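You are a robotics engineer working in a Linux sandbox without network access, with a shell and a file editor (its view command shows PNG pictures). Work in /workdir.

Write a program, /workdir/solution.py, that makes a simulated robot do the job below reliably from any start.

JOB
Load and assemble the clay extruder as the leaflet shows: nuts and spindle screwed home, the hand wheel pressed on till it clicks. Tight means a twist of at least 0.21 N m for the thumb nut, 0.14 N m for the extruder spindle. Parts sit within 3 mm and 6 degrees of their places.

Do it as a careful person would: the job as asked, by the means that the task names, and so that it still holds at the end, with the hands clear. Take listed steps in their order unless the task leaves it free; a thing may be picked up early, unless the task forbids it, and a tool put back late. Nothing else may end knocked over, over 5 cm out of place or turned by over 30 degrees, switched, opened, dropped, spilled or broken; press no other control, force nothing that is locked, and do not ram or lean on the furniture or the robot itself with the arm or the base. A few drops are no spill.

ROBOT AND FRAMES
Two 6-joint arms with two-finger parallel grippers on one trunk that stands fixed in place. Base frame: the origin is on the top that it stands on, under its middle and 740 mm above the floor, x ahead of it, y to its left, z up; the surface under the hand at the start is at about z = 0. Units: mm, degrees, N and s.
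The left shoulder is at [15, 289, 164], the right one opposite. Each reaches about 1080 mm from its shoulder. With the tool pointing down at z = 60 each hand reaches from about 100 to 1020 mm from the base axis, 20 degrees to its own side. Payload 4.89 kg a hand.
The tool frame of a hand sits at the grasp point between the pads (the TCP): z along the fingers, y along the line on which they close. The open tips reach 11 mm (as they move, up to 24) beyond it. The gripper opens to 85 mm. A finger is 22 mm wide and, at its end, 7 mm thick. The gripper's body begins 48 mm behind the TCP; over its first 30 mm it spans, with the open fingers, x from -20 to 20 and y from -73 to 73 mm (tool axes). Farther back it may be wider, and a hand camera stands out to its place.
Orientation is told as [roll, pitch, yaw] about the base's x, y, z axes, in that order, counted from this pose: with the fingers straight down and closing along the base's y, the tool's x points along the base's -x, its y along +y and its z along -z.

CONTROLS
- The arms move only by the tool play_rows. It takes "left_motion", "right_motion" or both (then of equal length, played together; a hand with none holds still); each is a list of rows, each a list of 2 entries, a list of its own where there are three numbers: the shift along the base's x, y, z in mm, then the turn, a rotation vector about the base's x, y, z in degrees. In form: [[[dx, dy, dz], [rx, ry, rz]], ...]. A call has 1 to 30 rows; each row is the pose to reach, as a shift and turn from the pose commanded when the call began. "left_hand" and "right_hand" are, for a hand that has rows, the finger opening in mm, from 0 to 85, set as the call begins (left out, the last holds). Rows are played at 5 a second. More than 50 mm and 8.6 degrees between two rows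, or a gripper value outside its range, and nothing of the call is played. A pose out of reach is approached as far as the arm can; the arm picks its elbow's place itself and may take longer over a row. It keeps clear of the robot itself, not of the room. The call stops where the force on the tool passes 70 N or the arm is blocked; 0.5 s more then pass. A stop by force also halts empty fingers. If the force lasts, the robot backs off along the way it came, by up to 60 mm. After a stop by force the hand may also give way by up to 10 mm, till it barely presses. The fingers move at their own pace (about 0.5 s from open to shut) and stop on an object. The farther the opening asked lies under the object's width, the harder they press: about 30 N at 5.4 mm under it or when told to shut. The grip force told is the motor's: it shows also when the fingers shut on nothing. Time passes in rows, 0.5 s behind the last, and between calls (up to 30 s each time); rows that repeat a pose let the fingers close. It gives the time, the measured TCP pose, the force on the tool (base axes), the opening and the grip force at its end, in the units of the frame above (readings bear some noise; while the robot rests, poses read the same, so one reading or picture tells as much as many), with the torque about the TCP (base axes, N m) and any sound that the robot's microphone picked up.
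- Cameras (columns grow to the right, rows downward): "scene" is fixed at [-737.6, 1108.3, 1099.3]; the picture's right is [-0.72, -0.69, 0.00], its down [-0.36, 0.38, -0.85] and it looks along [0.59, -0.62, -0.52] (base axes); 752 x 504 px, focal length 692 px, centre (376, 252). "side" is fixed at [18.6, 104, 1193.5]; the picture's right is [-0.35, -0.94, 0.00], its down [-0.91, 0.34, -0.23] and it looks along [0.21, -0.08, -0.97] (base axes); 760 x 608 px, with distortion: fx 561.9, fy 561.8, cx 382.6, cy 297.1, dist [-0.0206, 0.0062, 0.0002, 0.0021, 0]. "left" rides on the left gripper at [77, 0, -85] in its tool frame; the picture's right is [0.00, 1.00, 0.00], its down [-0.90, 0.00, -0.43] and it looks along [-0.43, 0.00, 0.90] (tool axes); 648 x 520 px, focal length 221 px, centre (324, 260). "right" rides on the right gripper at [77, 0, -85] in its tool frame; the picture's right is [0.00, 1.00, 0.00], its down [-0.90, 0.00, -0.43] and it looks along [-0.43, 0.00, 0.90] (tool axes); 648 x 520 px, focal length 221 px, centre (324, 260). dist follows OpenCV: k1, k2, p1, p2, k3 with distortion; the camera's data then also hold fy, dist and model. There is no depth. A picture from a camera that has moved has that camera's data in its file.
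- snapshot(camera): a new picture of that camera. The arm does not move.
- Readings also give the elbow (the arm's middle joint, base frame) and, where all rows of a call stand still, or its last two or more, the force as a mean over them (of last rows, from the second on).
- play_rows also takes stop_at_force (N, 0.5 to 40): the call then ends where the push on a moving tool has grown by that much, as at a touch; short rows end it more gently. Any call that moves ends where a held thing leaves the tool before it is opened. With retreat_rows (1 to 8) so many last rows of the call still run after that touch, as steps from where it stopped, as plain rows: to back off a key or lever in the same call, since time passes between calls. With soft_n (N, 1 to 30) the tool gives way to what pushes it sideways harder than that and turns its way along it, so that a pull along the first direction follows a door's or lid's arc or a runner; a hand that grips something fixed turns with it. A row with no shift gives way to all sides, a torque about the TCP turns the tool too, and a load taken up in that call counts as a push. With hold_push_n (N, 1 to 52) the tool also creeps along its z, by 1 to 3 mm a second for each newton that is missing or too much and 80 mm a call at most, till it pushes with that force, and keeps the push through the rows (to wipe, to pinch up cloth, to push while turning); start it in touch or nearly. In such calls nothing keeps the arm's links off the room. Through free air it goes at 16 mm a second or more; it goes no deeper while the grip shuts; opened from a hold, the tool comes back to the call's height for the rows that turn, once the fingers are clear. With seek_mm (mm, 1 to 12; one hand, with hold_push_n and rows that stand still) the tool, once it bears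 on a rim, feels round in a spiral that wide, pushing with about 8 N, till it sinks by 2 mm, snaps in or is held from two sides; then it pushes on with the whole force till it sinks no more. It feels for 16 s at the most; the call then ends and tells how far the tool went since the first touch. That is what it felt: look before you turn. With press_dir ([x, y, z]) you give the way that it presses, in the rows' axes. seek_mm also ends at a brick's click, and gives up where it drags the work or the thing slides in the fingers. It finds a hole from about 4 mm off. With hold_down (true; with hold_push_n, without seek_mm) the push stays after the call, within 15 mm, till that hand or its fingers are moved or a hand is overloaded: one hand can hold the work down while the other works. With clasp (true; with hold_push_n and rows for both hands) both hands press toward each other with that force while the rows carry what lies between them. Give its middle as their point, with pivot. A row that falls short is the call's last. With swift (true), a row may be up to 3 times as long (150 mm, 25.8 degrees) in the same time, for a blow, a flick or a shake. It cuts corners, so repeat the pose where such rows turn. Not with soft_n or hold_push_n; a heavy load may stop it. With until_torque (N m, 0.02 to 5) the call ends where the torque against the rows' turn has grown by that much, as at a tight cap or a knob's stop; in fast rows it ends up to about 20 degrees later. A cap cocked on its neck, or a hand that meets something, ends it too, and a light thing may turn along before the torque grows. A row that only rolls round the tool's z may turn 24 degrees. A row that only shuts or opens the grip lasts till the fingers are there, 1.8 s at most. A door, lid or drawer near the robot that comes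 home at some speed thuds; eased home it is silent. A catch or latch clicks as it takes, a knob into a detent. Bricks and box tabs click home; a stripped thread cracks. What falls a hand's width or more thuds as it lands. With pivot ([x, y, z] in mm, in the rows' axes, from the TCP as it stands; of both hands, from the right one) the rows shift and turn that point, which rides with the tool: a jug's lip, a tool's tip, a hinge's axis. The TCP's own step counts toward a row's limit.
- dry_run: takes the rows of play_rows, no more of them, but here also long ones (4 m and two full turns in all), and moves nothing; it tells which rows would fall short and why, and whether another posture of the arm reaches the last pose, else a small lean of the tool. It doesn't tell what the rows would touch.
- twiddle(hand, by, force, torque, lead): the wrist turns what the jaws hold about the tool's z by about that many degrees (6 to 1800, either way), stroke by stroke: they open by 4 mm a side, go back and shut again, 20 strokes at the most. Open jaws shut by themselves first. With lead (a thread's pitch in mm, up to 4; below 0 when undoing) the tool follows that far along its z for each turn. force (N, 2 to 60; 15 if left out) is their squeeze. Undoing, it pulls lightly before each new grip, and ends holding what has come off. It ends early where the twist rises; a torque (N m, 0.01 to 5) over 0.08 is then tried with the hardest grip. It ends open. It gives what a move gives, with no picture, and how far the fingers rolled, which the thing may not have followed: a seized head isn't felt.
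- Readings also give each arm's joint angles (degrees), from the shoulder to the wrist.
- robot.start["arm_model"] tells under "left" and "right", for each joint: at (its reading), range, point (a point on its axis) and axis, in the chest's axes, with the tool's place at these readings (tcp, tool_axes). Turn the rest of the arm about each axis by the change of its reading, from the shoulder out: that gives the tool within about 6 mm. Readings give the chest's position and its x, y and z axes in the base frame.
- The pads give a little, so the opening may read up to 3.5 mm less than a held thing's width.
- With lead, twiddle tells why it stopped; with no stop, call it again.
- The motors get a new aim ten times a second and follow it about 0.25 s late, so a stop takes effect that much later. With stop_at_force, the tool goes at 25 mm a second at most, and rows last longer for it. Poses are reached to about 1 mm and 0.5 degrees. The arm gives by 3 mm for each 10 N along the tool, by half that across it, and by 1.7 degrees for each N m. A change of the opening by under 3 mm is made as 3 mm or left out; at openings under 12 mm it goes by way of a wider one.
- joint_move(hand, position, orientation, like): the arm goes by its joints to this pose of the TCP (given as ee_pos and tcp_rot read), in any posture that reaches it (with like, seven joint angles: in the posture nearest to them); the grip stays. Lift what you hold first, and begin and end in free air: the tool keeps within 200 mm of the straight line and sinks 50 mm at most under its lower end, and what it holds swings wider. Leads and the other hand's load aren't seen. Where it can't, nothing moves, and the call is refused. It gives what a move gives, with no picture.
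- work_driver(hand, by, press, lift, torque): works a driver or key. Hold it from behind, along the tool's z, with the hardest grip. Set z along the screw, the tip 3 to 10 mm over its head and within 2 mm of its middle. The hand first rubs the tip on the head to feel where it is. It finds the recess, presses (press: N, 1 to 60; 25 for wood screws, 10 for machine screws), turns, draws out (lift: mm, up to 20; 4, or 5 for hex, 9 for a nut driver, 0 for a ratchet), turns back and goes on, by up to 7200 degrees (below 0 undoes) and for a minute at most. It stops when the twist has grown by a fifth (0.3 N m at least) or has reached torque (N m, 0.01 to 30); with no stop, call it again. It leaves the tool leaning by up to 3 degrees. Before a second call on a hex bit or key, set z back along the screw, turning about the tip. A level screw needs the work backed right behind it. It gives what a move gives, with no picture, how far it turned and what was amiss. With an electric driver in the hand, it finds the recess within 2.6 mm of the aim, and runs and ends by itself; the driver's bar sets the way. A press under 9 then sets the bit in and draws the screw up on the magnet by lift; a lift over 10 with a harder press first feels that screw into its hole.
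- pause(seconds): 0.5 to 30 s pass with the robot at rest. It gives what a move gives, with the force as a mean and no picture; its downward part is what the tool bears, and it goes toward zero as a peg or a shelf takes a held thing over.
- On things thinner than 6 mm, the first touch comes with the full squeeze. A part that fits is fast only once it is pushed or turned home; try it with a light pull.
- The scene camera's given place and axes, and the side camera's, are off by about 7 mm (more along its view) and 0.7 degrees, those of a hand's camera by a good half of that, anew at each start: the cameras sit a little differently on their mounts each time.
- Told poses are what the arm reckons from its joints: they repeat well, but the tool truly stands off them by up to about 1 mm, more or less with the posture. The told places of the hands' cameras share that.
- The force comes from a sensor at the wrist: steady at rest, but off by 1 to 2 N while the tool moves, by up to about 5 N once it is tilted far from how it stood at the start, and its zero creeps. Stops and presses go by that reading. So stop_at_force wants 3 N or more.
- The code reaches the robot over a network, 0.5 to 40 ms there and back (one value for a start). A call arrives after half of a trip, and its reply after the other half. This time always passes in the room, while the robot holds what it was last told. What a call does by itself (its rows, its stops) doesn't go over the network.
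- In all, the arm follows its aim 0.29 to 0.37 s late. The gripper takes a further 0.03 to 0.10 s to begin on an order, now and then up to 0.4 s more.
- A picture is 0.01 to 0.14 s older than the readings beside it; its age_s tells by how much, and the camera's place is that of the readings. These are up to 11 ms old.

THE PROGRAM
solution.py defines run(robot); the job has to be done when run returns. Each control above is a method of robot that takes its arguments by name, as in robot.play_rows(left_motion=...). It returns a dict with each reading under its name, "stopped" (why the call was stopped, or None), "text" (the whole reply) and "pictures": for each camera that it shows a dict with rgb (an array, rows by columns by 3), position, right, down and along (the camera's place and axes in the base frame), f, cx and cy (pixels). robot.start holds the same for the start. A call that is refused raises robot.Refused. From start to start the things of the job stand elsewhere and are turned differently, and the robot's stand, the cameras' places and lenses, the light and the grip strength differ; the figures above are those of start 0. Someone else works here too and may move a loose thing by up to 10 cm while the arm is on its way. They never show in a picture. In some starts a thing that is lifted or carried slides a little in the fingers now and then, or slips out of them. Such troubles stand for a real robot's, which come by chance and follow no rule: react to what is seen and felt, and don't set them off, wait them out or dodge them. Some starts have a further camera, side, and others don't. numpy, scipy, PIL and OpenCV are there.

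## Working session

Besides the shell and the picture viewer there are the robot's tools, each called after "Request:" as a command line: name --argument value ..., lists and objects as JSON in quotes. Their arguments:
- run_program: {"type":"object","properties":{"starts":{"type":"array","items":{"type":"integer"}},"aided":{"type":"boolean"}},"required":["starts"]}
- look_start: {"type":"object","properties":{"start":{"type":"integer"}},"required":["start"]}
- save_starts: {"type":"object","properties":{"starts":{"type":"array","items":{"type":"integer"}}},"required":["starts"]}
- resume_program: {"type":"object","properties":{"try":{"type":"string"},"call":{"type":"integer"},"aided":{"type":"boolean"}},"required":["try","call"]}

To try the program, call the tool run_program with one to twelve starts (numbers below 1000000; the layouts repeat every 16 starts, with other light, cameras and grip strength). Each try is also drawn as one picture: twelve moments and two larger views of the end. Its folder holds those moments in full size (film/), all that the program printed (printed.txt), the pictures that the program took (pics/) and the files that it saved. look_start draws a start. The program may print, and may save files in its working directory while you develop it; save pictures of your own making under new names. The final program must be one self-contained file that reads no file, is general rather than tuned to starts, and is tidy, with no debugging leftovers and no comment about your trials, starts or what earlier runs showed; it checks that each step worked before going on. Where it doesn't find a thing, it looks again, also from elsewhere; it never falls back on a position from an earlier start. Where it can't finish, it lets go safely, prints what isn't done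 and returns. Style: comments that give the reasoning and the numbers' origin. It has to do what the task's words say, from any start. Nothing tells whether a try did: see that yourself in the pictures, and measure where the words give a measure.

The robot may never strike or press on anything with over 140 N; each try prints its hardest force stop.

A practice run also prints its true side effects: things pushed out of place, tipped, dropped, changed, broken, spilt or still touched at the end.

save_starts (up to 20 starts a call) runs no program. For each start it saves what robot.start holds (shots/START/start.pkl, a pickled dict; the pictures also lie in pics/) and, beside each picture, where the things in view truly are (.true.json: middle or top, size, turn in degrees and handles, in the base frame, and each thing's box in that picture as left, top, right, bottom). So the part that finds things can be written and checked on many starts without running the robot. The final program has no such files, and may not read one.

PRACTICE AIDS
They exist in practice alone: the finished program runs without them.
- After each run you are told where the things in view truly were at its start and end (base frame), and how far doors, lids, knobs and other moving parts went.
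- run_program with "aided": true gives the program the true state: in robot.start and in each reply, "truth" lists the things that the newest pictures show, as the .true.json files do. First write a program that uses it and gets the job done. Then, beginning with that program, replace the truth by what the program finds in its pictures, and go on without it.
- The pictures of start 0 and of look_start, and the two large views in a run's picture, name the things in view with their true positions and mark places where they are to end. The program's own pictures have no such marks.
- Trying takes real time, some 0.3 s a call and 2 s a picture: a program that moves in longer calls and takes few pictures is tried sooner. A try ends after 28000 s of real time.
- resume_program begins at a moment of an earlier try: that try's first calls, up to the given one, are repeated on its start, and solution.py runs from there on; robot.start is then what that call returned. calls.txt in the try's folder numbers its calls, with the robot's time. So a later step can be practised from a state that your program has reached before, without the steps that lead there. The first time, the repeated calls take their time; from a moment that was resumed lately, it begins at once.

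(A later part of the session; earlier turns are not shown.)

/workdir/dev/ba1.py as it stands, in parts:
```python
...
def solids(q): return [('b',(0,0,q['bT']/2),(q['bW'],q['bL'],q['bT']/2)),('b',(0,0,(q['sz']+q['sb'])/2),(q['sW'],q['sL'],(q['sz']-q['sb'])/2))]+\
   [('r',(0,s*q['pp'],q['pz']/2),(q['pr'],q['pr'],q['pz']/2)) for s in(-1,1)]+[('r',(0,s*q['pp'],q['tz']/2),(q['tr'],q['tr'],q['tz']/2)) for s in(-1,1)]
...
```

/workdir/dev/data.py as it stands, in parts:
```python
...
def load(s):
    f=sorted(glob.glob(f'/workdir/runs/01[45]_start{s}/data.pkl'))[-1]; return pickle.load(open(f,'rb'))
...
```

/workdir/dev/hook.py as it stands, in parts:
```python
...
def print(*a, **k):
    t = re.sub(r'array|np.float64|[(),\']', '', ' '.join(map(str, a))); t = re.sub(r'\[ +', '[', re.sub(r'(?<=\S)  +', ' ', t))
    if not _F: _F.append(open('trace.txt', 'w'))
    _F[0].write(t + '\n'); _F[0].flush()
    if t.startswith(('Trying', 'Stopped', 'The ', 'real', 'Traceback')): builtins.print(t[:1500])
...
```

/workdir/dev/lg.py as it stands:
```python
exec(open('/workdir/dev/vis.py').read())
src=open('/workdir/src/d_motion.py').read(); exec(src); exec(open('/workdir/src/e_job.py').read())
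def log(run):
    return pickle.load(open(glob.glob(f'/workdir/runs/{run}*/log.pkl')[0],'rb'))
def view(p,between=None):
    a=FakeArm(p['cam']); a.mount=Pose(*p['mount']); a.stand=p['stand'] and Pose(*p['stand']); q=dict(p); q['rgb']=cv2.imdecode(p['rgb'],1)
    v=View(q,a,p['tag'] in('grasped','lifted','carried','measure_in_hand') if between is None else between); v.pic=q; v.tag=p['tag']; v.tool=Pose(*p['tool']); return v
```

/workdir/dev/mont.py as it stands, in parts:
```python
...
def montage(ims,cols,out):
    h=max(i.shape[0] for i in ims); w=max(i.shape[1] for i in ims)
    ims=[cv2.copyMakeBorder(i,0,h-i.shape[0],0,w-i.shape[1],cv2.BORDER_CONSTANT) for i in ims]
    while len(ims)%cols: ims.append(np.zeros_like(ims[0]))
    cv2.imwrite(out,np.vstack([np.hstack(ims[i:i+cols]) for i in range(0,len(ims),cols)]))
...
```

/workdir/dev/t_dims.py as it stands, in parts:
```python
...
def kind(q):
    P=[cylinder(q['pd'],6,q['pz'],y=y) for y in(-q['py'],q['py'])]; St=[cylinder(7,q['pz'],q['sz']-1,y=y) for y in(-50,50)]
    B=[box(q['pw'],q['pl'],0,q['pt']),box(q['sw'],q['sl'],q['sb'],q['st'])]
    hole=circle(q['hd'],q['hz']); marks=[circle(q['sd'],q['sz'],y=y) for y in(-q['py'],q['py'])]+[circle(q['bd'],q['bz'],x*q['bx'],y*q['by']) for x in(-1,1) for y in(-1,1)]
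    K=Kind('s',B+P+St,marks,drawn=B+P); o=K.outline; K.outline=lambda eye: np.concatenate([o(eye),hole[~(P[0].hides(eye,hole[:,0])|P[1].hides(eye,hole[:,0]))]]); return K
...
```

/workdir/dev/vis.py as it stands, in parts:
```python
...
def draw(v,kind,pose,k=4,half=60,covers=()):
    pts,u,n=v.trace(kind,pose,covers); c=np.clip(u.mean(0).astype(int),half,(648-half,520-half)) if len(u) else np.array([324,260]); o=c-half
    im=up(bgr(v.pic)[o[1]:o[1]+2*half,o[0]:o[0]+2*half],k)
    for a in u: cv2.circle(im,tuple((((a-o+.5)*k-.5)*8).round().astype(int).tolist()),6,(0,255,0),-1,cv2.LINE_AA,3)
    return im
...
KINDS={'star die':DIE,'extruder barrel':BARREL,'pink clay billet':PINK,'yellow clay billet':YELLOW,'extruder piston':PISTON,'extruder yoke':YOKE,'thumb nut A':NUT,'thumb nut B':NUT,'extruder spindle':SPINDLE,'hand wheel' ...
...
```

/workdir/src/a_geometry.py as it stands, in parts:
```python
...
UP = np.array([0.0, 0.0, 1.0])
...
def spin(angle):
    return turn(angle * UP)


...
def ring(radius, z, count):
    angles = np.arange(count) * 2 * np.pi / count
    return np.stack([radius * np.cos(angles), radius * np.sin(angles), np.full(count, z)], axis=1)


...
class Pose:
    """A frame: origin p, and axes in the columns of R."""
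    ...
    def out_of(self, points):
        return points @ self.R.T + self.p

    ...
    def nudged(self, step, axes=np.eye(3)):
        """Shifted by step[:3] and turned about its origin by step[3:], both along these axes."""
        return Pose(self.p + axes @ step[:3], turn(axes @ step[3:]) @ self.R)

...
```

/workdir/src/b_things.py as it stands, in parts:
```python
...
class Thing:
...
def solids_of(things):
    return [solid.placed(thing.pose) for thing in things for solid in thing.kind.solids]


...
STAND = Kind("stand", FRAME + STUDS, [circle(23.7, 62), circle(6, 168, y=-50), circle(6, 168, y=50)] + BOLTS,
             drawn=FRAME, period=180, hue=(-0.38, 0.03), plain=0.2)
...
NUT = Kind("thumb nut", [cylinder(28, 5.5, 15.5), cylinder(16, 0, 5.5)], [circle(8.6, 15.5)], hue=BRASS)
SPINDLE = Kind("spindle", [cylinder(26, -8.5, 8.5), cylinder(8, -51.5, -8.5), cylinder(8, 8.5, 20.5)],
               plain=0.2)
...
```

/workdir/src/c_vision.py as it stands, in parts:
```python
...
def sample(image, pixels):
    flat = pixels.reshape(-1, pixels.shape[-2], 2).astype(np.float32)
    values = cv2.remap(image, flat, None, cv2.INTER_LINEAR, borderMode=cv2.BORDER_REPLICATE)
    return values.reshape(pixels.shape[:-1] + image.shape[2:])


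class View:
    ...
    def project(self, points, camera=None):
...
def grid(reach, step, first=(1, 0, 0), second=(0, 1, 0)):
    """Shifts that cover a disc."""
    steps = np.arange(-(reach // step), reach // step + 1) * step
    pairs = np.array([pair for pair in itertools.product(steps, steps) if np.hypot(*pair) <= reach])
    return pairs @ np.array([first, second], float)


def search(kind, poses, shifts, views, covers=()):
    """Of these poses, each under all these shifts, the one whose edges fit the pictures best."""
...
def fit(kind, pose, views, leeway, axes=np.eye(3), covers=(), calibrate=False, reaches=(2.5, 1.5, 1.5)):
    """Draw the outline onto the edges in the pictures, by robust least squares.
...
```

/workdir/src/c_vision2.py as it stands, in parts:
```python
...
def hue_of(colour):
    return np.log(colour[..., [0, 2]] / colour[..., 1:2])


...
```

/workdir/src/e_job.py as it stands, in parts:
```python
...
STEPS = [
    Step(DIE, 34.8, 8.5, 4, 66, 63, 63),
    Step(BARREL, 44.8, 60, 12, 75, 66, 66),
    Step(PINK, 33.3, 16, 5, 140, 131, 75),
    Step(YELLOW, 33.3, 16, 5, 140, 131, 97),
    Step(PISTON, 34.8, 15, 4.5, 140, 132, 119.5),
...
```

View /workdir/tmp/a.png

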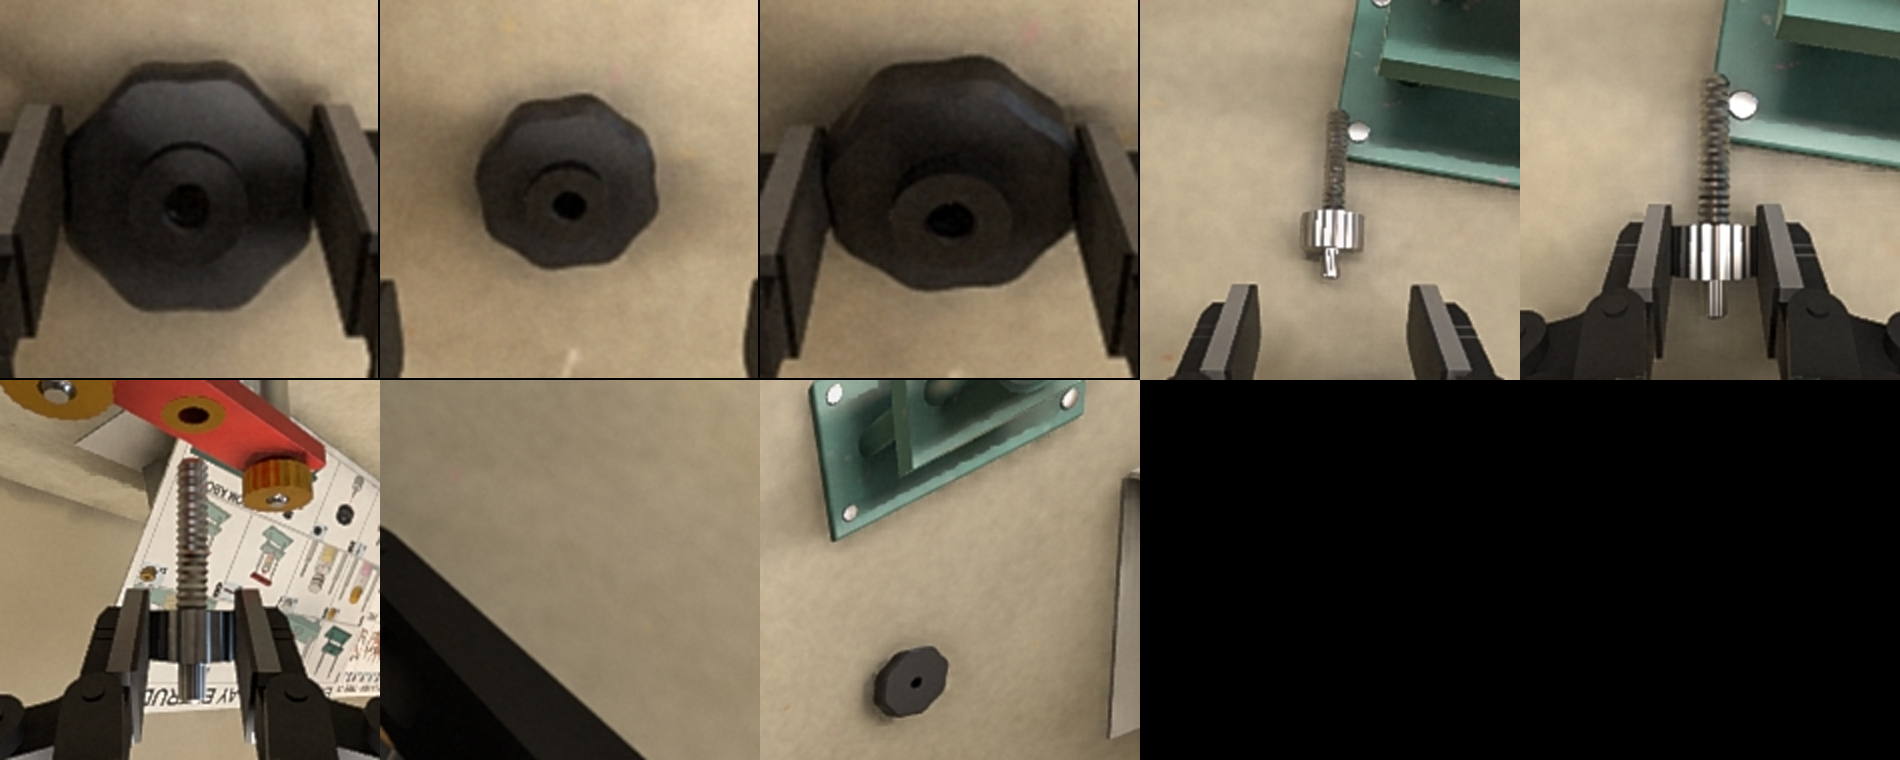

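```bash
cd /workdir; cat > dev/t_in3.py <<'E'
exec(open('/workdir/dev/lg.py').read())
ims=[]
for run in sorted(glob.glob('/workdir/runs/01[67]*/log.pkl')):
  L=pickle.load(open(run,'rb'))
  for p in L:
    if p['step']==8 and p['tag'] in('grasped','lifted','carried'):
        v=view(p); K=SPINDLE; p0=v.tool@Pose(*p['extra']); ax=v.tool.R
        p1=search(K,[p0.nudged([0,0,0,0,a,0],ax) for a in range(-14,15,2)],grid(6,0.7,ax[:,0],ax[:,2]),[v])
        p2,q=fit(K,p1,[v],(2,0.7,2,0,3,0),axes=ax)
        p3,q3=fit(K,p0,[v],(2,0.7,2,0,5,0),axes=ax,reaches=(7,5,4,2.5,1.5,1.5))
        t=[t for t in p['truth'] if t['name']=='extruder spindle'][0]
        e1=p0.axis; e2=np.cross(ax[:,1],e1); B=np.stack([e1,e2],1)
        f=lambda q:np.r_[(q.out_of(-15.5*UP)-p0.out_of(-15.5*UP))@B,(Rotation.from_matrix(q.R@p0.R.T).as_rotvec(degrees=True)@ax)[1],(q.out_of(-51.5*UP)-p0.out_of(-51.5*UP))@e2].round(1)
        print(run[-10:-8],p['tag'][:4],'true',((t['centre']-p0.out_of(-15.5*UP))@B).round(1),t['tilt']-round(p0.tilt),'| s',f(p2),round(q,2),'| f',f(p3),round(q3,2))
        if p['tag']=='carried': ims.append(draw(v,K,p2,3,80))
montage(ims,3,'tmp/a.png')
E
python dev/t_in3.py
cat > dev/t_insp.py <<'E'
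exec(open('/workdir/dev/lg.py').read())
Q={}
for run in sorted(glob.glob('/workdir/runs/01[67]*/log.pkl')):
  L=[p for p in pickle.load(open(run,'rb')) if p['tag']=='inspect']
  pairs=[(a,b) for a,b in zip(L,L[1:]) if b['n']-a['n']<8 and a['step']==b['step']]; done=set()
  for a,b in pairs:
    V=[view(a),view(b)]; st=V[0].arm.stand
    for i in (a['step'],a['step']+1):
        if i>9 or (i,a['step']) in done: continue
        done.add((i,a['step'])); step=STEPS[i]; kind=step.kind
        seat=lambda s,h,an=0: st@Pose((0,s.y,h),spin(s.spin+an))
        covers=solids_of([Thing(STAND,st)]+[Thing(s.kind,seat(s,s.home)) for s in STEPS[:i] if not s.kind.clear])
        shifts=np.concatenate([grid(5,1)+h*UP for h in np.arange(-1,step.rim-step.home+3,1.5)])
        pose=search(kind,[seat(step,step.home,an) for an in np.arange(0,kind.period%180 or 1,6)],shifts,V,covers)
        pose,q=fit(kind,pose,V,(2,2,2,2,2,4*bool(kind.period)),covers=covers)
        body=kind.solids[0]; top=body.pose.p[2]+body.half[2]; r=min(body.half[:2])
        h=np.mean([hue_of(np.median(sample(v.image,v.project(pose.out_of(ring(.8*r,top,16)))),0)) for v in V],0)
        ts=[t for t in a['truth'] if KINDS.get(t['name'],NUT if 'nut' in t['name'] else None) is kind and np.hypot(*(t['centre']-seat(step,0).p)[:2])<10]
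        Q.setdefault((i,bool(ts)),[]).append(f"{q:.2f}({h[0]:.2f},{h[1]:.2f})")
for k in sorted(Q): print(STEPS[k[0]].kind.name[:6],k[1],*Q[k])
E
python dev/t_insp.py
```

```text
18 gras true [-0.8 -0.6] -1 | s [-2.   2.9  2.8  1.2] 0.41 | f [-1.8 -0.7  2.9 -2.5] 0.41
18 lift true [-0.2 -0.5] -1 | s [-1.4  3.7  6.8 -0.6] 0.41 | f [-1.9 -0.7  2.9 -2.5] 0.44
18 carr true [-0.4 -0.5] 1 | s [-2.   3.7  2.9  1.9] 0.43 | f [-0.8  0.7 -0.6  1.1] 0.37
16 gras true [-3.3 -1. ] -1 | s [-5.4 -2.6  1.1 -3.2] 0.37 | f [-0.3  1.5  1.4  0.7] 0.28
16 lift true [-2.4 -1.2] -1 | s [ 0.2  2.9  7.6 -1.9] 0.31 | f [ 0.2  0.9 -0.7  1.3] 0.37
16 carr true [-3.1 -1.2] -1 | s [ 0.   2.7  9.3 -3.1] 0.34 | f [ 0.2  2.   4.9 -1.1] 0.34
16 gras true [ 1.1 -0.3] -1 | s [-0.3  2.5  1.3  1.7] 0.41 | f [-0.3  1.7 -0.1  1.7] 0.35
16 lift true [ 0.8 -0.3] -1 | s [-0.5  3.4  2.4  1.9] 0.42 | f [-0.3  1.5  0.1  1.4] 0.39
16 carr true [1.1 0.2] 0 | s [0.4 3.7 2.  2.5] 0.49 | f [0.5 1.8 1.5 0.8] 0.47
17 gras true [-1.1 -0.6] -1 | s [  3.6   7.7 -14.5  16.6] 0.38 | f [ 0.3  2.9 -1.2  3.7] 0.33
17 lift true [-0.3 -0.5] -1 | s [  3.2   8.1 -10.1  14.4] 0.34 | f [-0.3  1.3  2.3 -0.2] 0.35
17 carr true [-0.9 -0.3] -1 | s [ 3.5  7.2 -8.3 12.4] 0.33 | f [-1.3  1.3  3.2 -0.6] 0.33
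17 gras true [ 0.4 -0.4] -1 | s [-0.3  5.6  1.1  4.8] 0.35 | f [ 0.1  1.  -0.   1.1] 0.36
17 lift true [ 0.5 -0.1] -1 | s [-0.3  7.2  1.2  6.5] 0.41 | f [-0.2  1.1 -0.1  1.2] 0.4
17 carr true [0.7 0.3] 1 | s [ 0.1 -2.5 -0.  -2.5] 0.32 | f [0.1 1.2 0.2 1. ] 0.36
19 gras true [-0.2  0.5] -1 | s [-1.6 -7.6  2.  -8.9] 0.32 | f [-0.7 -1.   1.1 -1.7] 0.38
19 lift true [-0.6  0.2] -1 | s [-1.8 -6.6  1.1 -7.2] 0.39 | f [-0.9 -0.6  0.8 -1.1] 0.45
19 carr true [-1.  -0.1] -1 | s [-0.7 -3.5  1.  -4.1] 0.44 | f [-0.5 -1.7  0.9 -2.3] 0.43
19 gras true [-0.2 -0.5] -1 | s [-0.1  2.1 -0.8  2.6] 0.41 | f [-0.2  1.1 -1.1  1.8] 0.4
19 lift true [-0.5 -0.8] -1 | s [-0.5  3.3  2.1  1.9] 0.42 | f [-0.2  1.5  0.5  1.2] 0.4
19 carr true [-0.3 -0.7] 1 | s [-0.4  2.   1.7  1. ] 0.42 | f [-0.2  0.5 -0.5  0.8] 0.4
29 gras true [ 0.6 -0.3] -1 | s [ 0.5  1.9 -0.4  2.1] 0.49 | f [ 0.5  1.4 -0.4  1.7] 0.48
29 lift true [0.5 0.2] -1 | s [ 0.6  3.6 -0.3  3.8] 0.47 | f [ 0.6  1.9 -0.2  2. ] 0.47
29 carr true [-1. -1.] 4 | s [-2.1  2.3  1.   1.6] 0.47 | f [-1.9  1.8 -0.4  2. ] 0.42
31 gras true [-4.2 -3.1] 9 | s [-3.9  2.7  6.6 -1.4] 0.28 | f [-2.7 -0.3  1.4 -1.1] 0.27
31 lift true [-4.  -2.4] 9 | s [-3.8  5.2  4.7  2.2] 0.29 | f [-1.  -2.4  8.3 -7.6] 0.42
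31 carr true [-5.1 -2.8] 9 | s [-2.9 -6.   1.4 -6.8] 0.41 | f [-3.1 -1.9  2.4 -3.4] 0.38
star d True 0.91(0.19,-0.90) 0.83(0.16,-0.82) 0.80(0.17,-0.92) 0.90(0.17,-0.85) 0.87(0.20,-0.93) 0.80(0.07,-0.56)
barrel False 0.13(-0.01,-0.03) 0.12(-0.22,-0.08) 0.10(-0.02,-0.02) 0.19(-0.18,-0.01) 0.14(0.01,-0.01) 0.17(-0.21,0.03)
barrel True 0.48(-0.13,-0.01) 0.55(-0.11,0.05) 0.57(-0.12,0.03) 0.58(-0.12,0.05) 0.53(-0.08,0.04) 0.51(-0.10,0.03)
pink b False 0.37(-0.01,-0.12) 0.37(-0.05,-0.11) 0.37(0.02,-0.16) 0.34(-0.04,-0.09) 0.38(-0.03,-0.09) 0.36(-0.05,-0.10) 0.34(-0.00,-0.11)
pink b True 0.64(0.31,0.29) 0.62(0.33,0.25) 0.62(0.33,0.30) 0.67(0.34,0.26) 0.58(0.37,0.30)
yellow False 0.30(0.10,0.18) 0.36(-0.05,0.03) 0.34(0.02,0.05) 0.30(0.04,0.15) 0.30(0.02,0.14) 0.34(0.24,0.21)
yellow True 0.52(0.18,-0.74) 0.33(-0.03,-0.04) 0.53(0.19,-0.84) 0.57(0.19,-0.81) 0.57(0.20,-0.87) 0.54(0.19,-0.81)
piston False 0.42(0.08,-0.34) 0.37(-0.04,0.01) 0.43(0.16,-0.16) 0.39(0.03,-0.18) 0.39(0.04,-0.30) 0.44(0.02,-0.22)
piston True 0.63(-0.01,0.07) 0.43(-0.05,0.06) 0.65(-0.02,0.07) 0.64(-0.01,0.04) 0.65(-0.01,0.06) 0.64(-0.02,0.08)
yoke False 0.15(-0.05,0.06) 0.13(-0.01,0.02) 0.17(-0.03,0.06) 0.17(-0.02,0.02) 0.19(-0.02,0.06) 0.12(-0.02,0.06)
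yoke True 0.82(0.65,-0.25) 0.79(0.70,-0.26) 0.84(0.71,-0.27) 0.84(0.75,-0.23) 0.79(0.67,-0.27) 0.86(0.70,-0.24)
thumb  False 0.23(0.53,-0.06) 0.24(0.67,-0.11) 0.16(0.75,-0.19) 0.19(0.48,-0.02) 0.28(0.75,-0.12) 0.22(0.83,-0.13)
thumb  True 0.76(0.21,-0.97) 0.80(0.20,-1.09) 0.79(0.21,-1.09) 0.72(0.11,-0.84) 0.77(0.23,-0.97) 0.70(0.07,-0.56)
thumb  False 0.23(0.71,0.06) 0.31(0.68,0.06) 0.16(0.71,0.08) 0.32(0.34,0.12) 0.24(0.72,0.04) 0.32(0.45,0.05)
thumb  True 0.70(0.09,-0.85) 0.75(0.23,-1.06) 0.72(0.12,-0.98) 0.75(0.25,-1.15) 0.69(0.09,-0.79) 0.75(0.10,-0.70)
spindl False 0.28(0.60,-0.30) 0.15(0.05,-0.01) 0.27(0.91,-0.14) 0.13(0.01,-0.02) 0.19(0.76,-0.31) 0.24(0.87,-0.11) 0.15(0.50,-0.02)
spindl True 0.57(-0.04,0.12) 0.53(-0.06,0.17) 0.54(-0.05,0.10) 0.64(-0.05,0.16) 0.58(-0.02,0.11)
hand w False 0.17(-0.00,0.00) 0.15(0.03,-0.02) 0.20(-0.00,0.01) 0.18(0.01,-0.04) 0.15(-0.00,0.01) 0.16(0.02,-0.04) 0.14(0.02,-0.02)
hand w True 0.62(-0.04,0.16) 0.69(-0.04,0.13) 0.61(-0.06,0.12) 0.59(-0.05,0.13)
```

View /workdir/tmp/a.png

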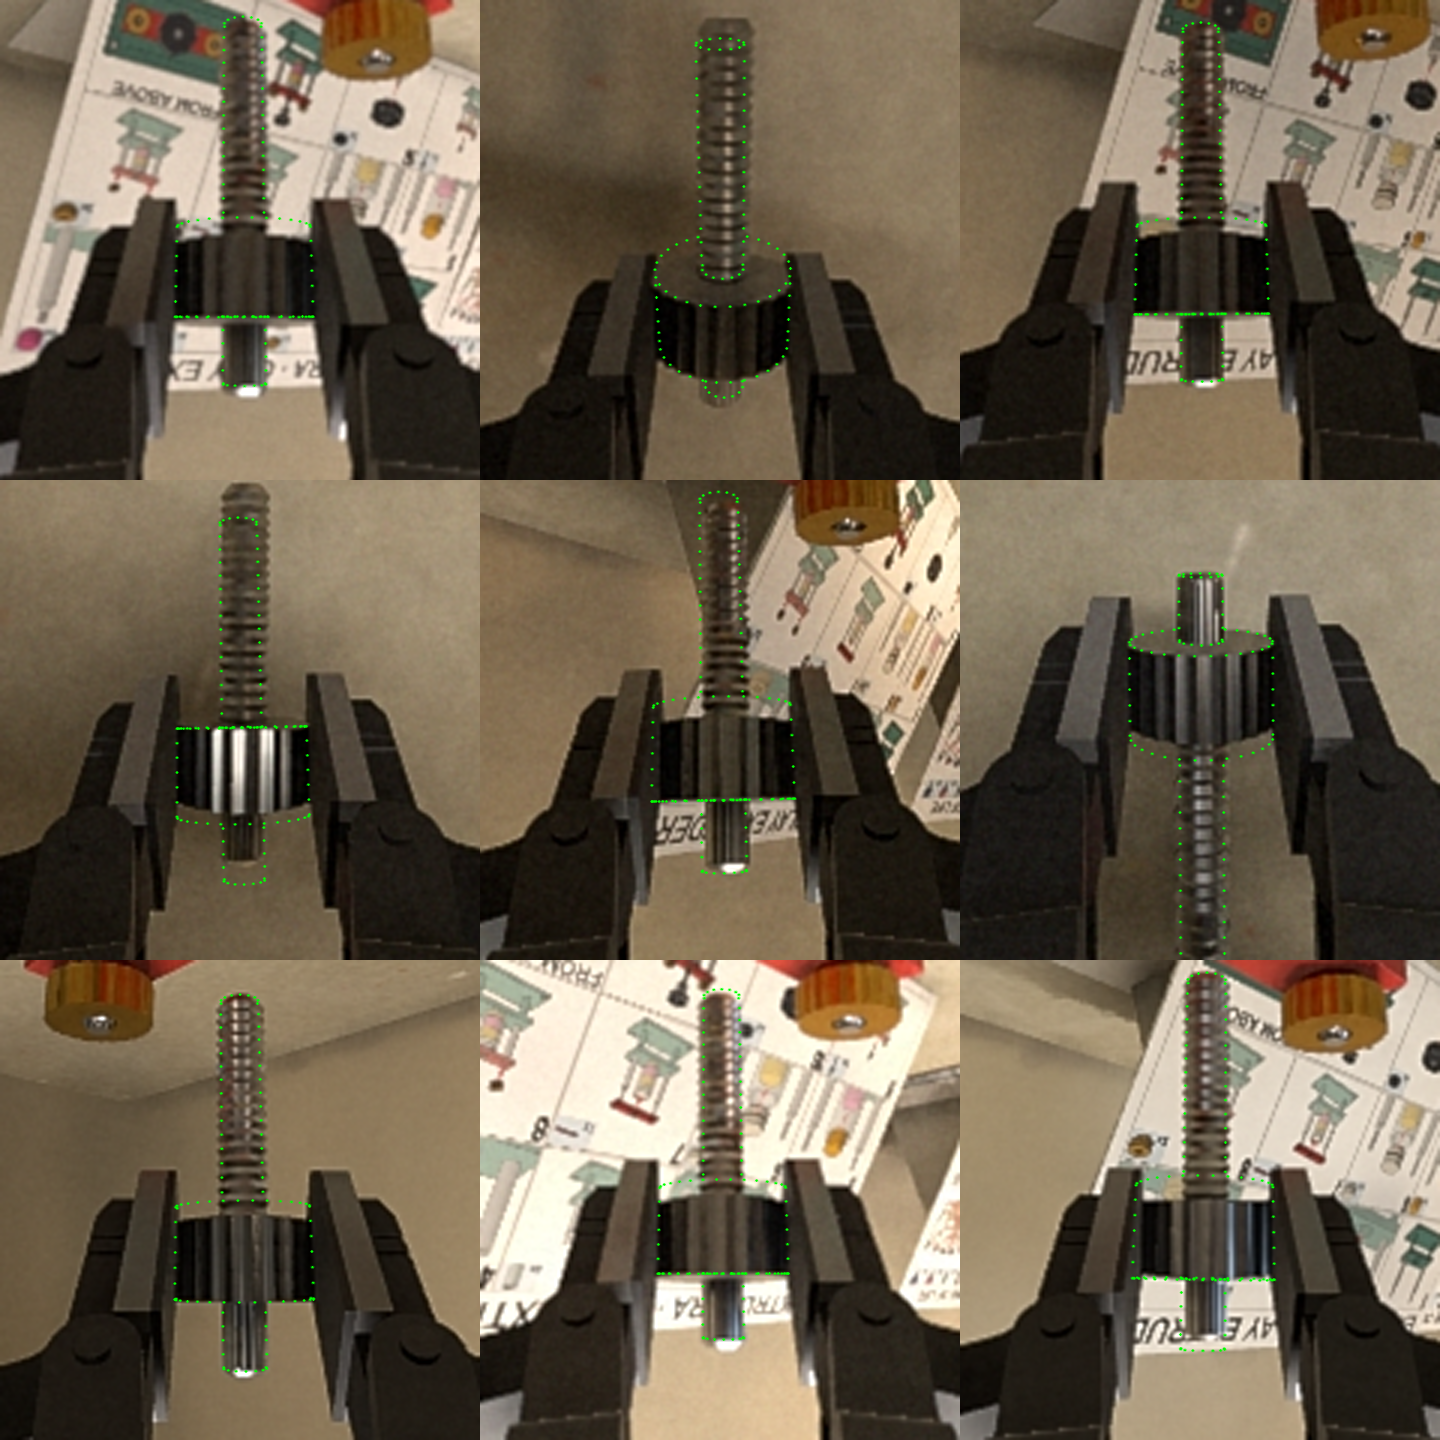

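```bash
cd /workdir && ls -la . src dev runs | head -100 && cat build.sh && cat src/a_geometry.py src/b_things.py
```

```text
.:
total 100
drwxr-xr-x  9 agent agent  4096 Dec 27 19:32 .
drwxr-xr-x 22 root  root   4096 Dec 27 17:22 ..
-rwxr-xr-x  1 agent agent   279 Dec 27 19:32 build.sh
drwxr-xr-x  3 agent agent  4096 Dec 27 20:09 dev
drwxr-xr-x  2 agent agent  4096 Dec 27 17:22 pics
drwxr-xr-x 37 agent agent  4096 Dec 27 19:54 runs
drwxr-xr-x 18 agent agent  4096 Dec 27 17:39 shots
-rw-r--r--  1 agent agent 59763 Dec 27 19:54 solution.py
drwxr-xr-x  2 agent agent  4096 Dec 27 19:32 src
drwxr-xr-x  3 agent agent  4096 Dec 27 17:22 start0
drwxr-xr-x  2 agent agent  4096 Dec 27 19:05 tmp

dev:
total 128
drwxr-xr-x 3 agent agent 4096 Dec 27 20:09 .
drwxr-xr-x 9 agent agent 4096 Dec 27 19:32 ..
drwxr-xr-x 2 agent agent 4096 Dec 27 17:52 __pycache__
-rw-r--r-- 1 agent agent 2683 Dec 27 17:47 ba0.py
-rw-r--r-- 1 agent agent 4782 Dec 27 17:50 ba1.py
-rw-r--r-- 1 agent agent 3677 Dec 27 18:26 collect.py
-rw-r--r-- 1 agent agent  350 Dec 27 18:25 data.py
-rw-r--r-- 1 agent agent 4092 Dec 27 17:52 ex.py
-rw-r--r-- 1 agent agent 3675 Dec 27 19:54 hook.py
-rw-r--r-- 1 agent agent  568 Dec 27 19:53 lg.py
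-rw-r--r-- 1 agent agent 1044 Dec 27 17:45 mont.py
-rw-r--r-- 1 agent agent 1007 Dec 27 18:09 rect.py
-rw-r--r-- 1 agent agent 1884 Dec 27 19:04 t_app.py
-rw-r--r-- 1 agent agent  590 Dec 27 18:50 t_cal.py
-rw-r--r-- 1 agent agent 1517 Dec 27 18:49 t_dims.py
-rw-r--r-- 1 agent agent 2358 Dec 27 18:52 t_dims2.py
-rw-r--r-- 1 agent agent 1195 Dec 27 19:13 t_find.py
-rw-r--r-- 1 agent agent 1025 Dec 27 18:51 t_hover.py
-rw-r--r-- 1 agent agent 1040 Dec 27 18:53 t_hue.py
-rw-r--r-- 1 agent agent  884 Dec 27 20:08 t_in.py
-rw-r--r-- 1 agent agent 1021 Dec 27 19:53 t_in2.py
-rw-r--r-- 1 agent agent 1112 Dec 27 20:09 t_in3.py
-rw-r--r-- 1 agent agent 1447 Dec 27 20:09 t_insp.py
-rw-r--r-- 1 agent agent  405 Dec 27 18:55 t_leaf0.py
-rw-r--r-- 1 agent agent  604 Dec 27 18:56 t_leaf1.py
-rw-r--r-- 1 agent agent  685 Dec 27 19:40 t_leaf2.py
-rw-r--r-- 1 agent agent  929 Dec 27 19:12 t_lik.py
-rw-r--r-- 1 agent agent  424 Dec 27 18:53 t_mast.py
-rw-r--r-- 1 agent agent 1795 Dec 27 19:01 t_spin.py
-rw-r--r-- 1 agent agent  664 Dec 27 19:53 t_wheel.py
-rw-r--r-- 1 agent agent 1616 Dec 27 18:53 vis.py

runs:
total 148
drwxr-xr-x 37 agent agent 4096 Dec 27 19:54 .
drwxr-xr-x  9 agent agent 4096 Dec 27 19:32 ..
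drwxr-xr-x  4 agent agent 4096 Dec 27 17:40 002_start0
drwxr-xr-x  4 agent agent 4096 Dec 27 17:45 003_start0
drwxr-xr-x  4 agent agent 4096 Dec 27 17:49 004_start0
drwxr-xr-x  4 agent agent 4096 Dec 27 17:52 005_start0
drwxr-xr-x  4 agent agent 4096 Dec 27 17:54 006_start0
drwxr-xr-x  4 agent agent 4096 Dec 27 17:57 007_start0
drwxr-xr-x  4 agent agent 4096 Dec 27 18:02 008_start0
drwxr-xr-x  3 agent agent 4096 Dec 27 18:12 009_start0
drwxr-xr-x  4 agent agent 4096 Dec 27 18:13 010_start0
drwxr-xr-x  4 agent agent 4096 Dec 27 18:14 011_start0
drwxr-xr-x  4 agent agent 4096 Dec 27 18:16 012_start0
drwxr-xr-x  4 agent agent 4096 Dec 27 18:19 013_start0
drwxr-xr-x  4 agent agent 4096 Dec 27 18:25 014_start16
drwxr-xr-x  4 agent agent 4096 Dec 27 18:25 014_start17
drwxr-xr-x  4 agent agent 4096 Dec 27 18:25 014_start20
drwxr-xr-x  4 agent agent 4096 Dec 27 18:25 014_start27
drwxr-xr-x  4 agent agent 4096 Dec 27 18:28 015_start18
drwxr-xr-x  4 agent agent 4096 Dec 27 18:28 015_start19
drwxr-xr-x  4 agent agent 4096 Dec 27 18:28 015_start21
drwxr-xr-x  4 agent agent 4096 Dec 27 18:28 015_start22
drwxr-xr-x  4 agent agent 4096 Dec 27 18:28 015_start23
drwxr-xr-x  4 agent agent 4096 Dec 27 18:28 015_start24
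drwxr-xr-x  4 agent agent 4096 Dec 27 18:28 015_start25
drwxr-xr-x  4 agent agent 4096 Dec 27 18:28 015_start26
drwxr-xr-x  4 agent agent 4096 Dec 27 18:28 015_start28
drwxr-xr-x  4 agent agent 4096 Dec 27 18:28 015_start29
drwxr-xr-x  4 agent agent 4096 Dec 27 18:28 015_start30
drwxr-xr-x  4 agent agent 4096 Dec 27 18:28 015_start31
drwxr-xr-x  4 agent agent 4096 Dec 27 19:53 016_start18
drwxr-xr-x  4 agent agent 4096 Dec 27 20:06 017_start16
drwxr-xr-x  4 agent agent 4096 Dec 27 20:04 017_start17
drwxr-xr-x  4 agent agent 4096 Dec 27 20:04 017_start19
drwxr-xr-x  4 agent agent 4096 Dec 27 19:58 017_start27
drwxr-xr-x  4 agent agent 4096 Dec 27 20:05 017_start29
drwxr-xr-x  4 agent agent 4096 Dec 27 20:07 017_start31

src:
total 72
drwxr-xr-x 2 agent agent  4096 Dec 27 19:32 .
drwxr-xr-x 9 agent agent  4096 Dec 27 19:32 ..
-rw-r--r-- 1 agent agent  6209 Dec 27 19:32 a_geometry.py
-rw-r--r-- 1 agent agent  4312 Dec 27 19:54 b_things.py
-rw-r--r-- 1 agent agent  7988 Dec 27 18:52 c_vision.py
-rw-r--r-- 1 agent agent  6532 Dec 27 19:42 c_vision2.py
-rw-r--r-- 1 agent agent 10770 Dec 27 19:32 d_motion.py
-rw-r--r-- 1 agent agent 20277 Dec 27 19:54 e_job.py
#!/bin/bash
cd /workdir; cat src/a_geometry.py src/b_things.py src/c_vision.py src/c_vision2.py src/d_motion.py src/e_job.py > solution.py
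[ "$1" = dev ] && cat dev/hook.py >> solution.py
python -c "import ast;ast.parse(open('/workdir/solution.py').read())" && wc -l solution.py
"""Load and assemble the clay extruder in the leaflet's order.

The hand cameras survey the table and are calibrated on the bolted-down stand. Each part is then
looked at closely, picked up, measured in the fingers, lowered by feel and checked in its seat.
Units are mm, degrees, N and N m. Sizes were measured in calibrated hand-camera pictures unless a
comment says otherwise.
"""
import itertools
from dataclasses import dataclass

import cv2
import numpy as np
from scipy.spatial.transform import Rotation

# ---------------------------------------------------------------------------------------------
# Geometry
# ---------------------------------------------------------------------------------------------

UP = np.array([0.0, 0.0, 1.0])
DOWN = np.diag([-1.0, 1.0, -1.0])       # the tool's axes at roll, pitch and yaw 0


class Failure(Exception):
    """A step didn't work; the text says why."""


class NoWay(Failure):
    """The arm found no way to a pose, and didn't move."""


class Lost(Failure):
    """A part wasn't found, however often it was looked for."""


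def turn(vector):
    return Rotation.from_rotvec(vector, degrees=True).as_matrix()


def spin(angle):
    return turn(angle * UP)


def unit(vectors):
    return vectors / np.linalg.norm(vectors, axis=-1, keepdims=True)


def turn_between(a, b):
    """The angle between two orientations."""
    return np.degrees(np.arccos(np.clip((np.sum(a * b) - 1) / 2, -1, 1)))


def ring(radius, z, count):
    angles = np.arange(count) * 2 * np.pi / count
    return np.stack([radius * np.cos(angles), radius * np.sin(angles), np.full(count, z)], axis=1)


def segment(start, end):
    """A straight edge. An edge is an array of dashes: pairs of points close behind one another."""
    count = int(np.clip(np.linalg.norm(np.subtract(end, start)) / 3, 2, 30))
    points = np.linspace(start, end, count + 2)[1:-1]
    return np.stack([points, points + 0.1 * unit(np.subtract(end, start))], axis=1)


def circle(diameter, z, x=0, y=0, lobes=0, wave=0):
    """A round edge, whose radius may rise and fall by wave so many times."""
    count = int(np.clip(diameter * 1.2, 14, 64))
    angles = np.arange(count)[:, None] * 2 * np.pi / count + (0, 0.01)
    radii = diameter / 2 + wave * np.cos(lobes * angles)
    return np.stack([x + radii * np.cos(angles), y + radii * np.sin(angles), 0 * angles + z], axis=-1)


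def polygon(corners):
    return np.concatenate([segment(a, b) for a, b in zip(corners, np.roll(corners, 1, axis=0))])


class Pose:
    """A frame: origin p, and axes in the columns of R."""

    def __init__(self, p=(0, 0, 0), R=np.eye(3)):
        self.p, self.R = np.array(p, float), R

    def __matmul__(self, other):
        return Pose(self.out_of(other.p), self.R @ other.R)

    def inverse(self):
        return Pose(-self.p @ self.R, self.R.T)

    def out_of(self, points):
        return points @ self.R.T + self.p

    def into(self, points):
        return (points - self.p) @ self.R

    def shifted(self, shift):
        return Pose(self.p + shift, self.R)

    def raised(self, height):
        return self.shifted(height * UP)

    def nudged(self, step, axes=np.eye(3)):
        """Shifted by step[:3] and turned about its origin by step[3:], both along these axes."""
        return Pose(self.p + axes @ step[:3], turn(axes @ step[3:]) @ self.R)

    def backed(self, distance):
        return self.shifted(-distance * self.axis)

    @property
    def axis(self):
        return self.R[:, 2]

    @property
    def tilt(self):
        """The angle between the z axis and the plumb line, whichever end is up."""
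        return np.degrees(np.arccos(min(1.0, abs(self.R[2, 2]))))


@dataclass
class Solid:
    """A box, or a cylinder along z, by its middle and half sizes."""
    pose: Pose
    half: tuple
    round: bool

    def placed(self, pose):
        return Solid(pose @ self.pose, self.half, self.round)

    def distance(self, points):
        """From the surface to each point; below zero inside."""
        local = np.abs(self.pose.into(points))
        if self.round:
            local[..., 0] = np.hypot(local[..., 0], local[..., 1])
            local[..., 1] = -np.inf
        over = local - self.half
        return np.linalg.norm(np.maximum(over, 0), axis=-1) + np.minimum(over.max(axis=-1), 0)

    def hides(self, eye, points):
        """Which points it hides from the eye. It counts 0.3 mm thinner, to leave its own edges."""
        start = self.pose.into(eye)
        ray = self.pose.into(points) - start + 1e-9
        half = np.array(self.half) - 0.3
        middle, spread = -start / ray, np.abs(half / ray)
        if self.round:
            flat = np.sum(ray[..., :2] ** 2, axis=-1)
            nearest = -(ray[..., :2] @ start[:2]) / flat
            chord = nearest ** 2 - (start[:2] @ start[:2] - half[0] ** 2) / flat
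            middle[..., :2] = nearest[..., None]
            spread[..., :2] = np.sqrt(np.maximum(chord, 0))[..., None]
        enter, leave = (middle - spread).max(axis=-1), (middle + spread).min(axis=-1)
        return np.maximum(enter, 0) < np.minimum(leave, 1)

    def edges(self, eye):
        """Its edges, with a cylinder's two contour lines as the eye sees them."""
        a, b, c = self.half
        if self.round:
            lines = [circle(2 * a, z) for z in (-c, c)]
            x, y, _ = self.pose.into(eye)
            for angle in np.arctan2(y, x) + np.array([-1, 1]) * np.arccos(a / max(a, np.hypot(x, y))):
                lines.append(segment(*[(a * np.cos(angle), a * np.sin(angle), z) for z in (-c, c)]))
        else:
            corners = list(itertools.product((-a, a), (-b, b), (-c, c)))
            lines = [segment(p, q) for p, q in itertools.combinations(corners, 2)
                     if np.count_nonzero(np.subtract(p, q)) == 1]
        return self.pose.out_of(np.concatenate(lines))


def box(length, width, bottom, top, x=0, y=0):
    half = (length / 2, width / 2, (top - bottom) / 2)
    return Solid(Pose((x, y, (bottom + top) / 2)), half, False)


def cylinder(diameter, bottom, top, x=0, y=0):
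    half = (diameter / 2, diameter / 2, (top - bottom) / 2)
    return Solid(Pose((x, y, (bottom + top) / 2)), half, True)


# ---------------------------------------------------------------------------------------------
# The things on the table. Each has its origin under its middle and z up, as it stands in use.
# ---------------------------------------------------------------------------------------------

@dataclass(eq=False)
class Kind:
    name: str
    solids: list
    marks: tuple = ()       # edges besides those of the solids: holes and inlays
    drawn: tuple = None     # the solids whose edges show, if not all
    clear: bool = False     # hides none of its edges
    period: float = 0       # it looks the same after this turn about z; 0 if after any turn
    hue: tuple = (0, 0)     # log(red / green) and log(blue / green), less those of the table
    plain: float = 0.4      # it counts as seen if this share of its outline shows

    def outline(self, eye):
        """The edges that an eye at this place, in the thing's own frame, can see."""
        drawn = self.solids if self.drawn is None else self.drawn
        dashes = np.concatenate([solid.edges(eye) for solid in drawn] + list(self.marks))
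        # A mark may lie in a shallow recess, so the last 6 mm of its line of sight don't count.
        points, first_mark = dashes[:, 0].copy(), len(dashes) - sum(map(len, self.marks))
        points[first_mark:] += 6 * unit(eye - points[first_mark:])
        hidden = [solid.hides(eye, points) for solid in self.solids]
        return dashes if self.clear else dashes[~np.any(hidden, axis=0)]


@dataclass(eq=False)
class Thing:
    kind: Kind
    pose: Pose


def solids_of(things):
    return [solid.placed(thing.pose) for thing in things for solid in thing.kind.solids]


STAR = ring(1, 0, 10) * np.tile([[9.6], [4.8]], (5, 1)) + 12 * UP
SLOT = [(-9.5, -2, 12), (9.5, -2, 12), (9.5, 2, 12), (-9.5, 2, 12)]
FRAME = [box(87.5, 157.5, 0, 8), box(59.8, 131.4, 54, 65.8),
         cylinder(15, 8, 140.2, y=-50), cylinder(15, 8, 140.2, y=50)]
STUDS = [cylinder(8, 140, 168, y=y) for y in (-50, 50)]
BOLTS = [circle(8, 8.5, x, y) for x in (-33, 33) for y in (-69, 69)]
STAND = Kind("stand", FRAME + STUDS, [circle(23.7, 62), circle(6, 168, y=-50), circle(6, 168, y=50)] + BOLTS,
             drawn=FRAME, period=180, hue=(-0.38, 0.03), plain=0.2)
CARD = Solid(Pose((-20.5, 0, 132.5), turn((0, 29.5, 0))), (0.5, 211, 152), False)     # faces -x
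LEAFLET = Kind("leaflet", [CARD, box(41, 422, 0, 265, x=77), box(115, 422, 0, 130, x=40),
                           box(175, 422, 0, 25, x=10)], drawn=[CARD], plain=0.33)     # the boxes cover its prop

MAST = [cylinder(96, 0, 60), box(180, 58, 85, 122, x=-12), cylinder(44, 0, 900)]
ARM_FEET = [cylinder(150, 0, 230, 60, y) for y in (-420, 420)]

# Rounded edges make the outlines up to 1 mm smaller than the things.
BRASS = (0.18, -0.76)
DIE = Kind("star die", [cylinder(34, 0.6, 12)], [polygon(STAR)], period=72, hue=BRASS)
BARREL = Kind("barrel", [cylinder(45, 0.5, 73.7)], [circle(37.2, 73.7), circle(36, 0.5)], clear=True,
              hue=(-0.042, 0.008), plain=0.3)
PINK = Kind("pink billet", [cylinder(32, 1.2, 21.6)], hue=(0.61, 0.5))
YELLOW = Kind("yellow billet", [cylinder(32, 1.2, 21.6)], hue=(0.18, -0.91))
PISTON = Kind("piston", [cylinder(34.4, 1.5, 18.5)], hue=(-0.055, 0.12))
YOKE = Kind("yoke", [box(131.7, 29.5, 0, 9.8)], period=180, hue=(0.5, 0),
            marks=[circle(22, 10), circle(10, 10), circle(8.7, 10, x=-50), circle(8.7, 10, x=50)])
NUT = Kind("thumb nut", [cylinder(28, 5.5, 15.5), cylinder(16, 0, 5.5)], [circle(8.6, 15.5)], hue=BRASS)
SPINDLE = Kind("spindle", [cylinder(26, -8.5, 8.5), cylinder(8, -51.5, -8.5), cylinder(8, 8.5, 20.5)],
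               plain=0.2)
WHEEL = Kind("hand wheel", [cylinder(47, 6.5, 19.5)], drawn=(), period=45, hue=(-0.046, 0.15), plain=0.35,
             marks=[circle(49, z, lobes=8, wave=0.8) for z in (7, 19.5)] + [circle(8, 20)])
BLUE = Kind("blue billet", [cylinder(32, 1.2, 21.6)], hue=(-0.31, 0.62))
RIBBON = Kind("ribbon die", [cylinder(34, 0.6, 12)], [polygon(SLOT)], period=180, hue=(-0.087, 0.18))
REST = Kind("spindle rest", [box(50, 50, 0, 24)], [circle(11, 24)], period=90, hue=(0.155, -0.19))

# The most distinct things are sought first, so that they can't be taken for the fainter ones.
LOOSE = [PINK, BLUE, YOKE, REST, RIBBON, DIE, YELLOW, NUT, NUT, WHEEL, PISTON, BARREL, SPINDLE]
```

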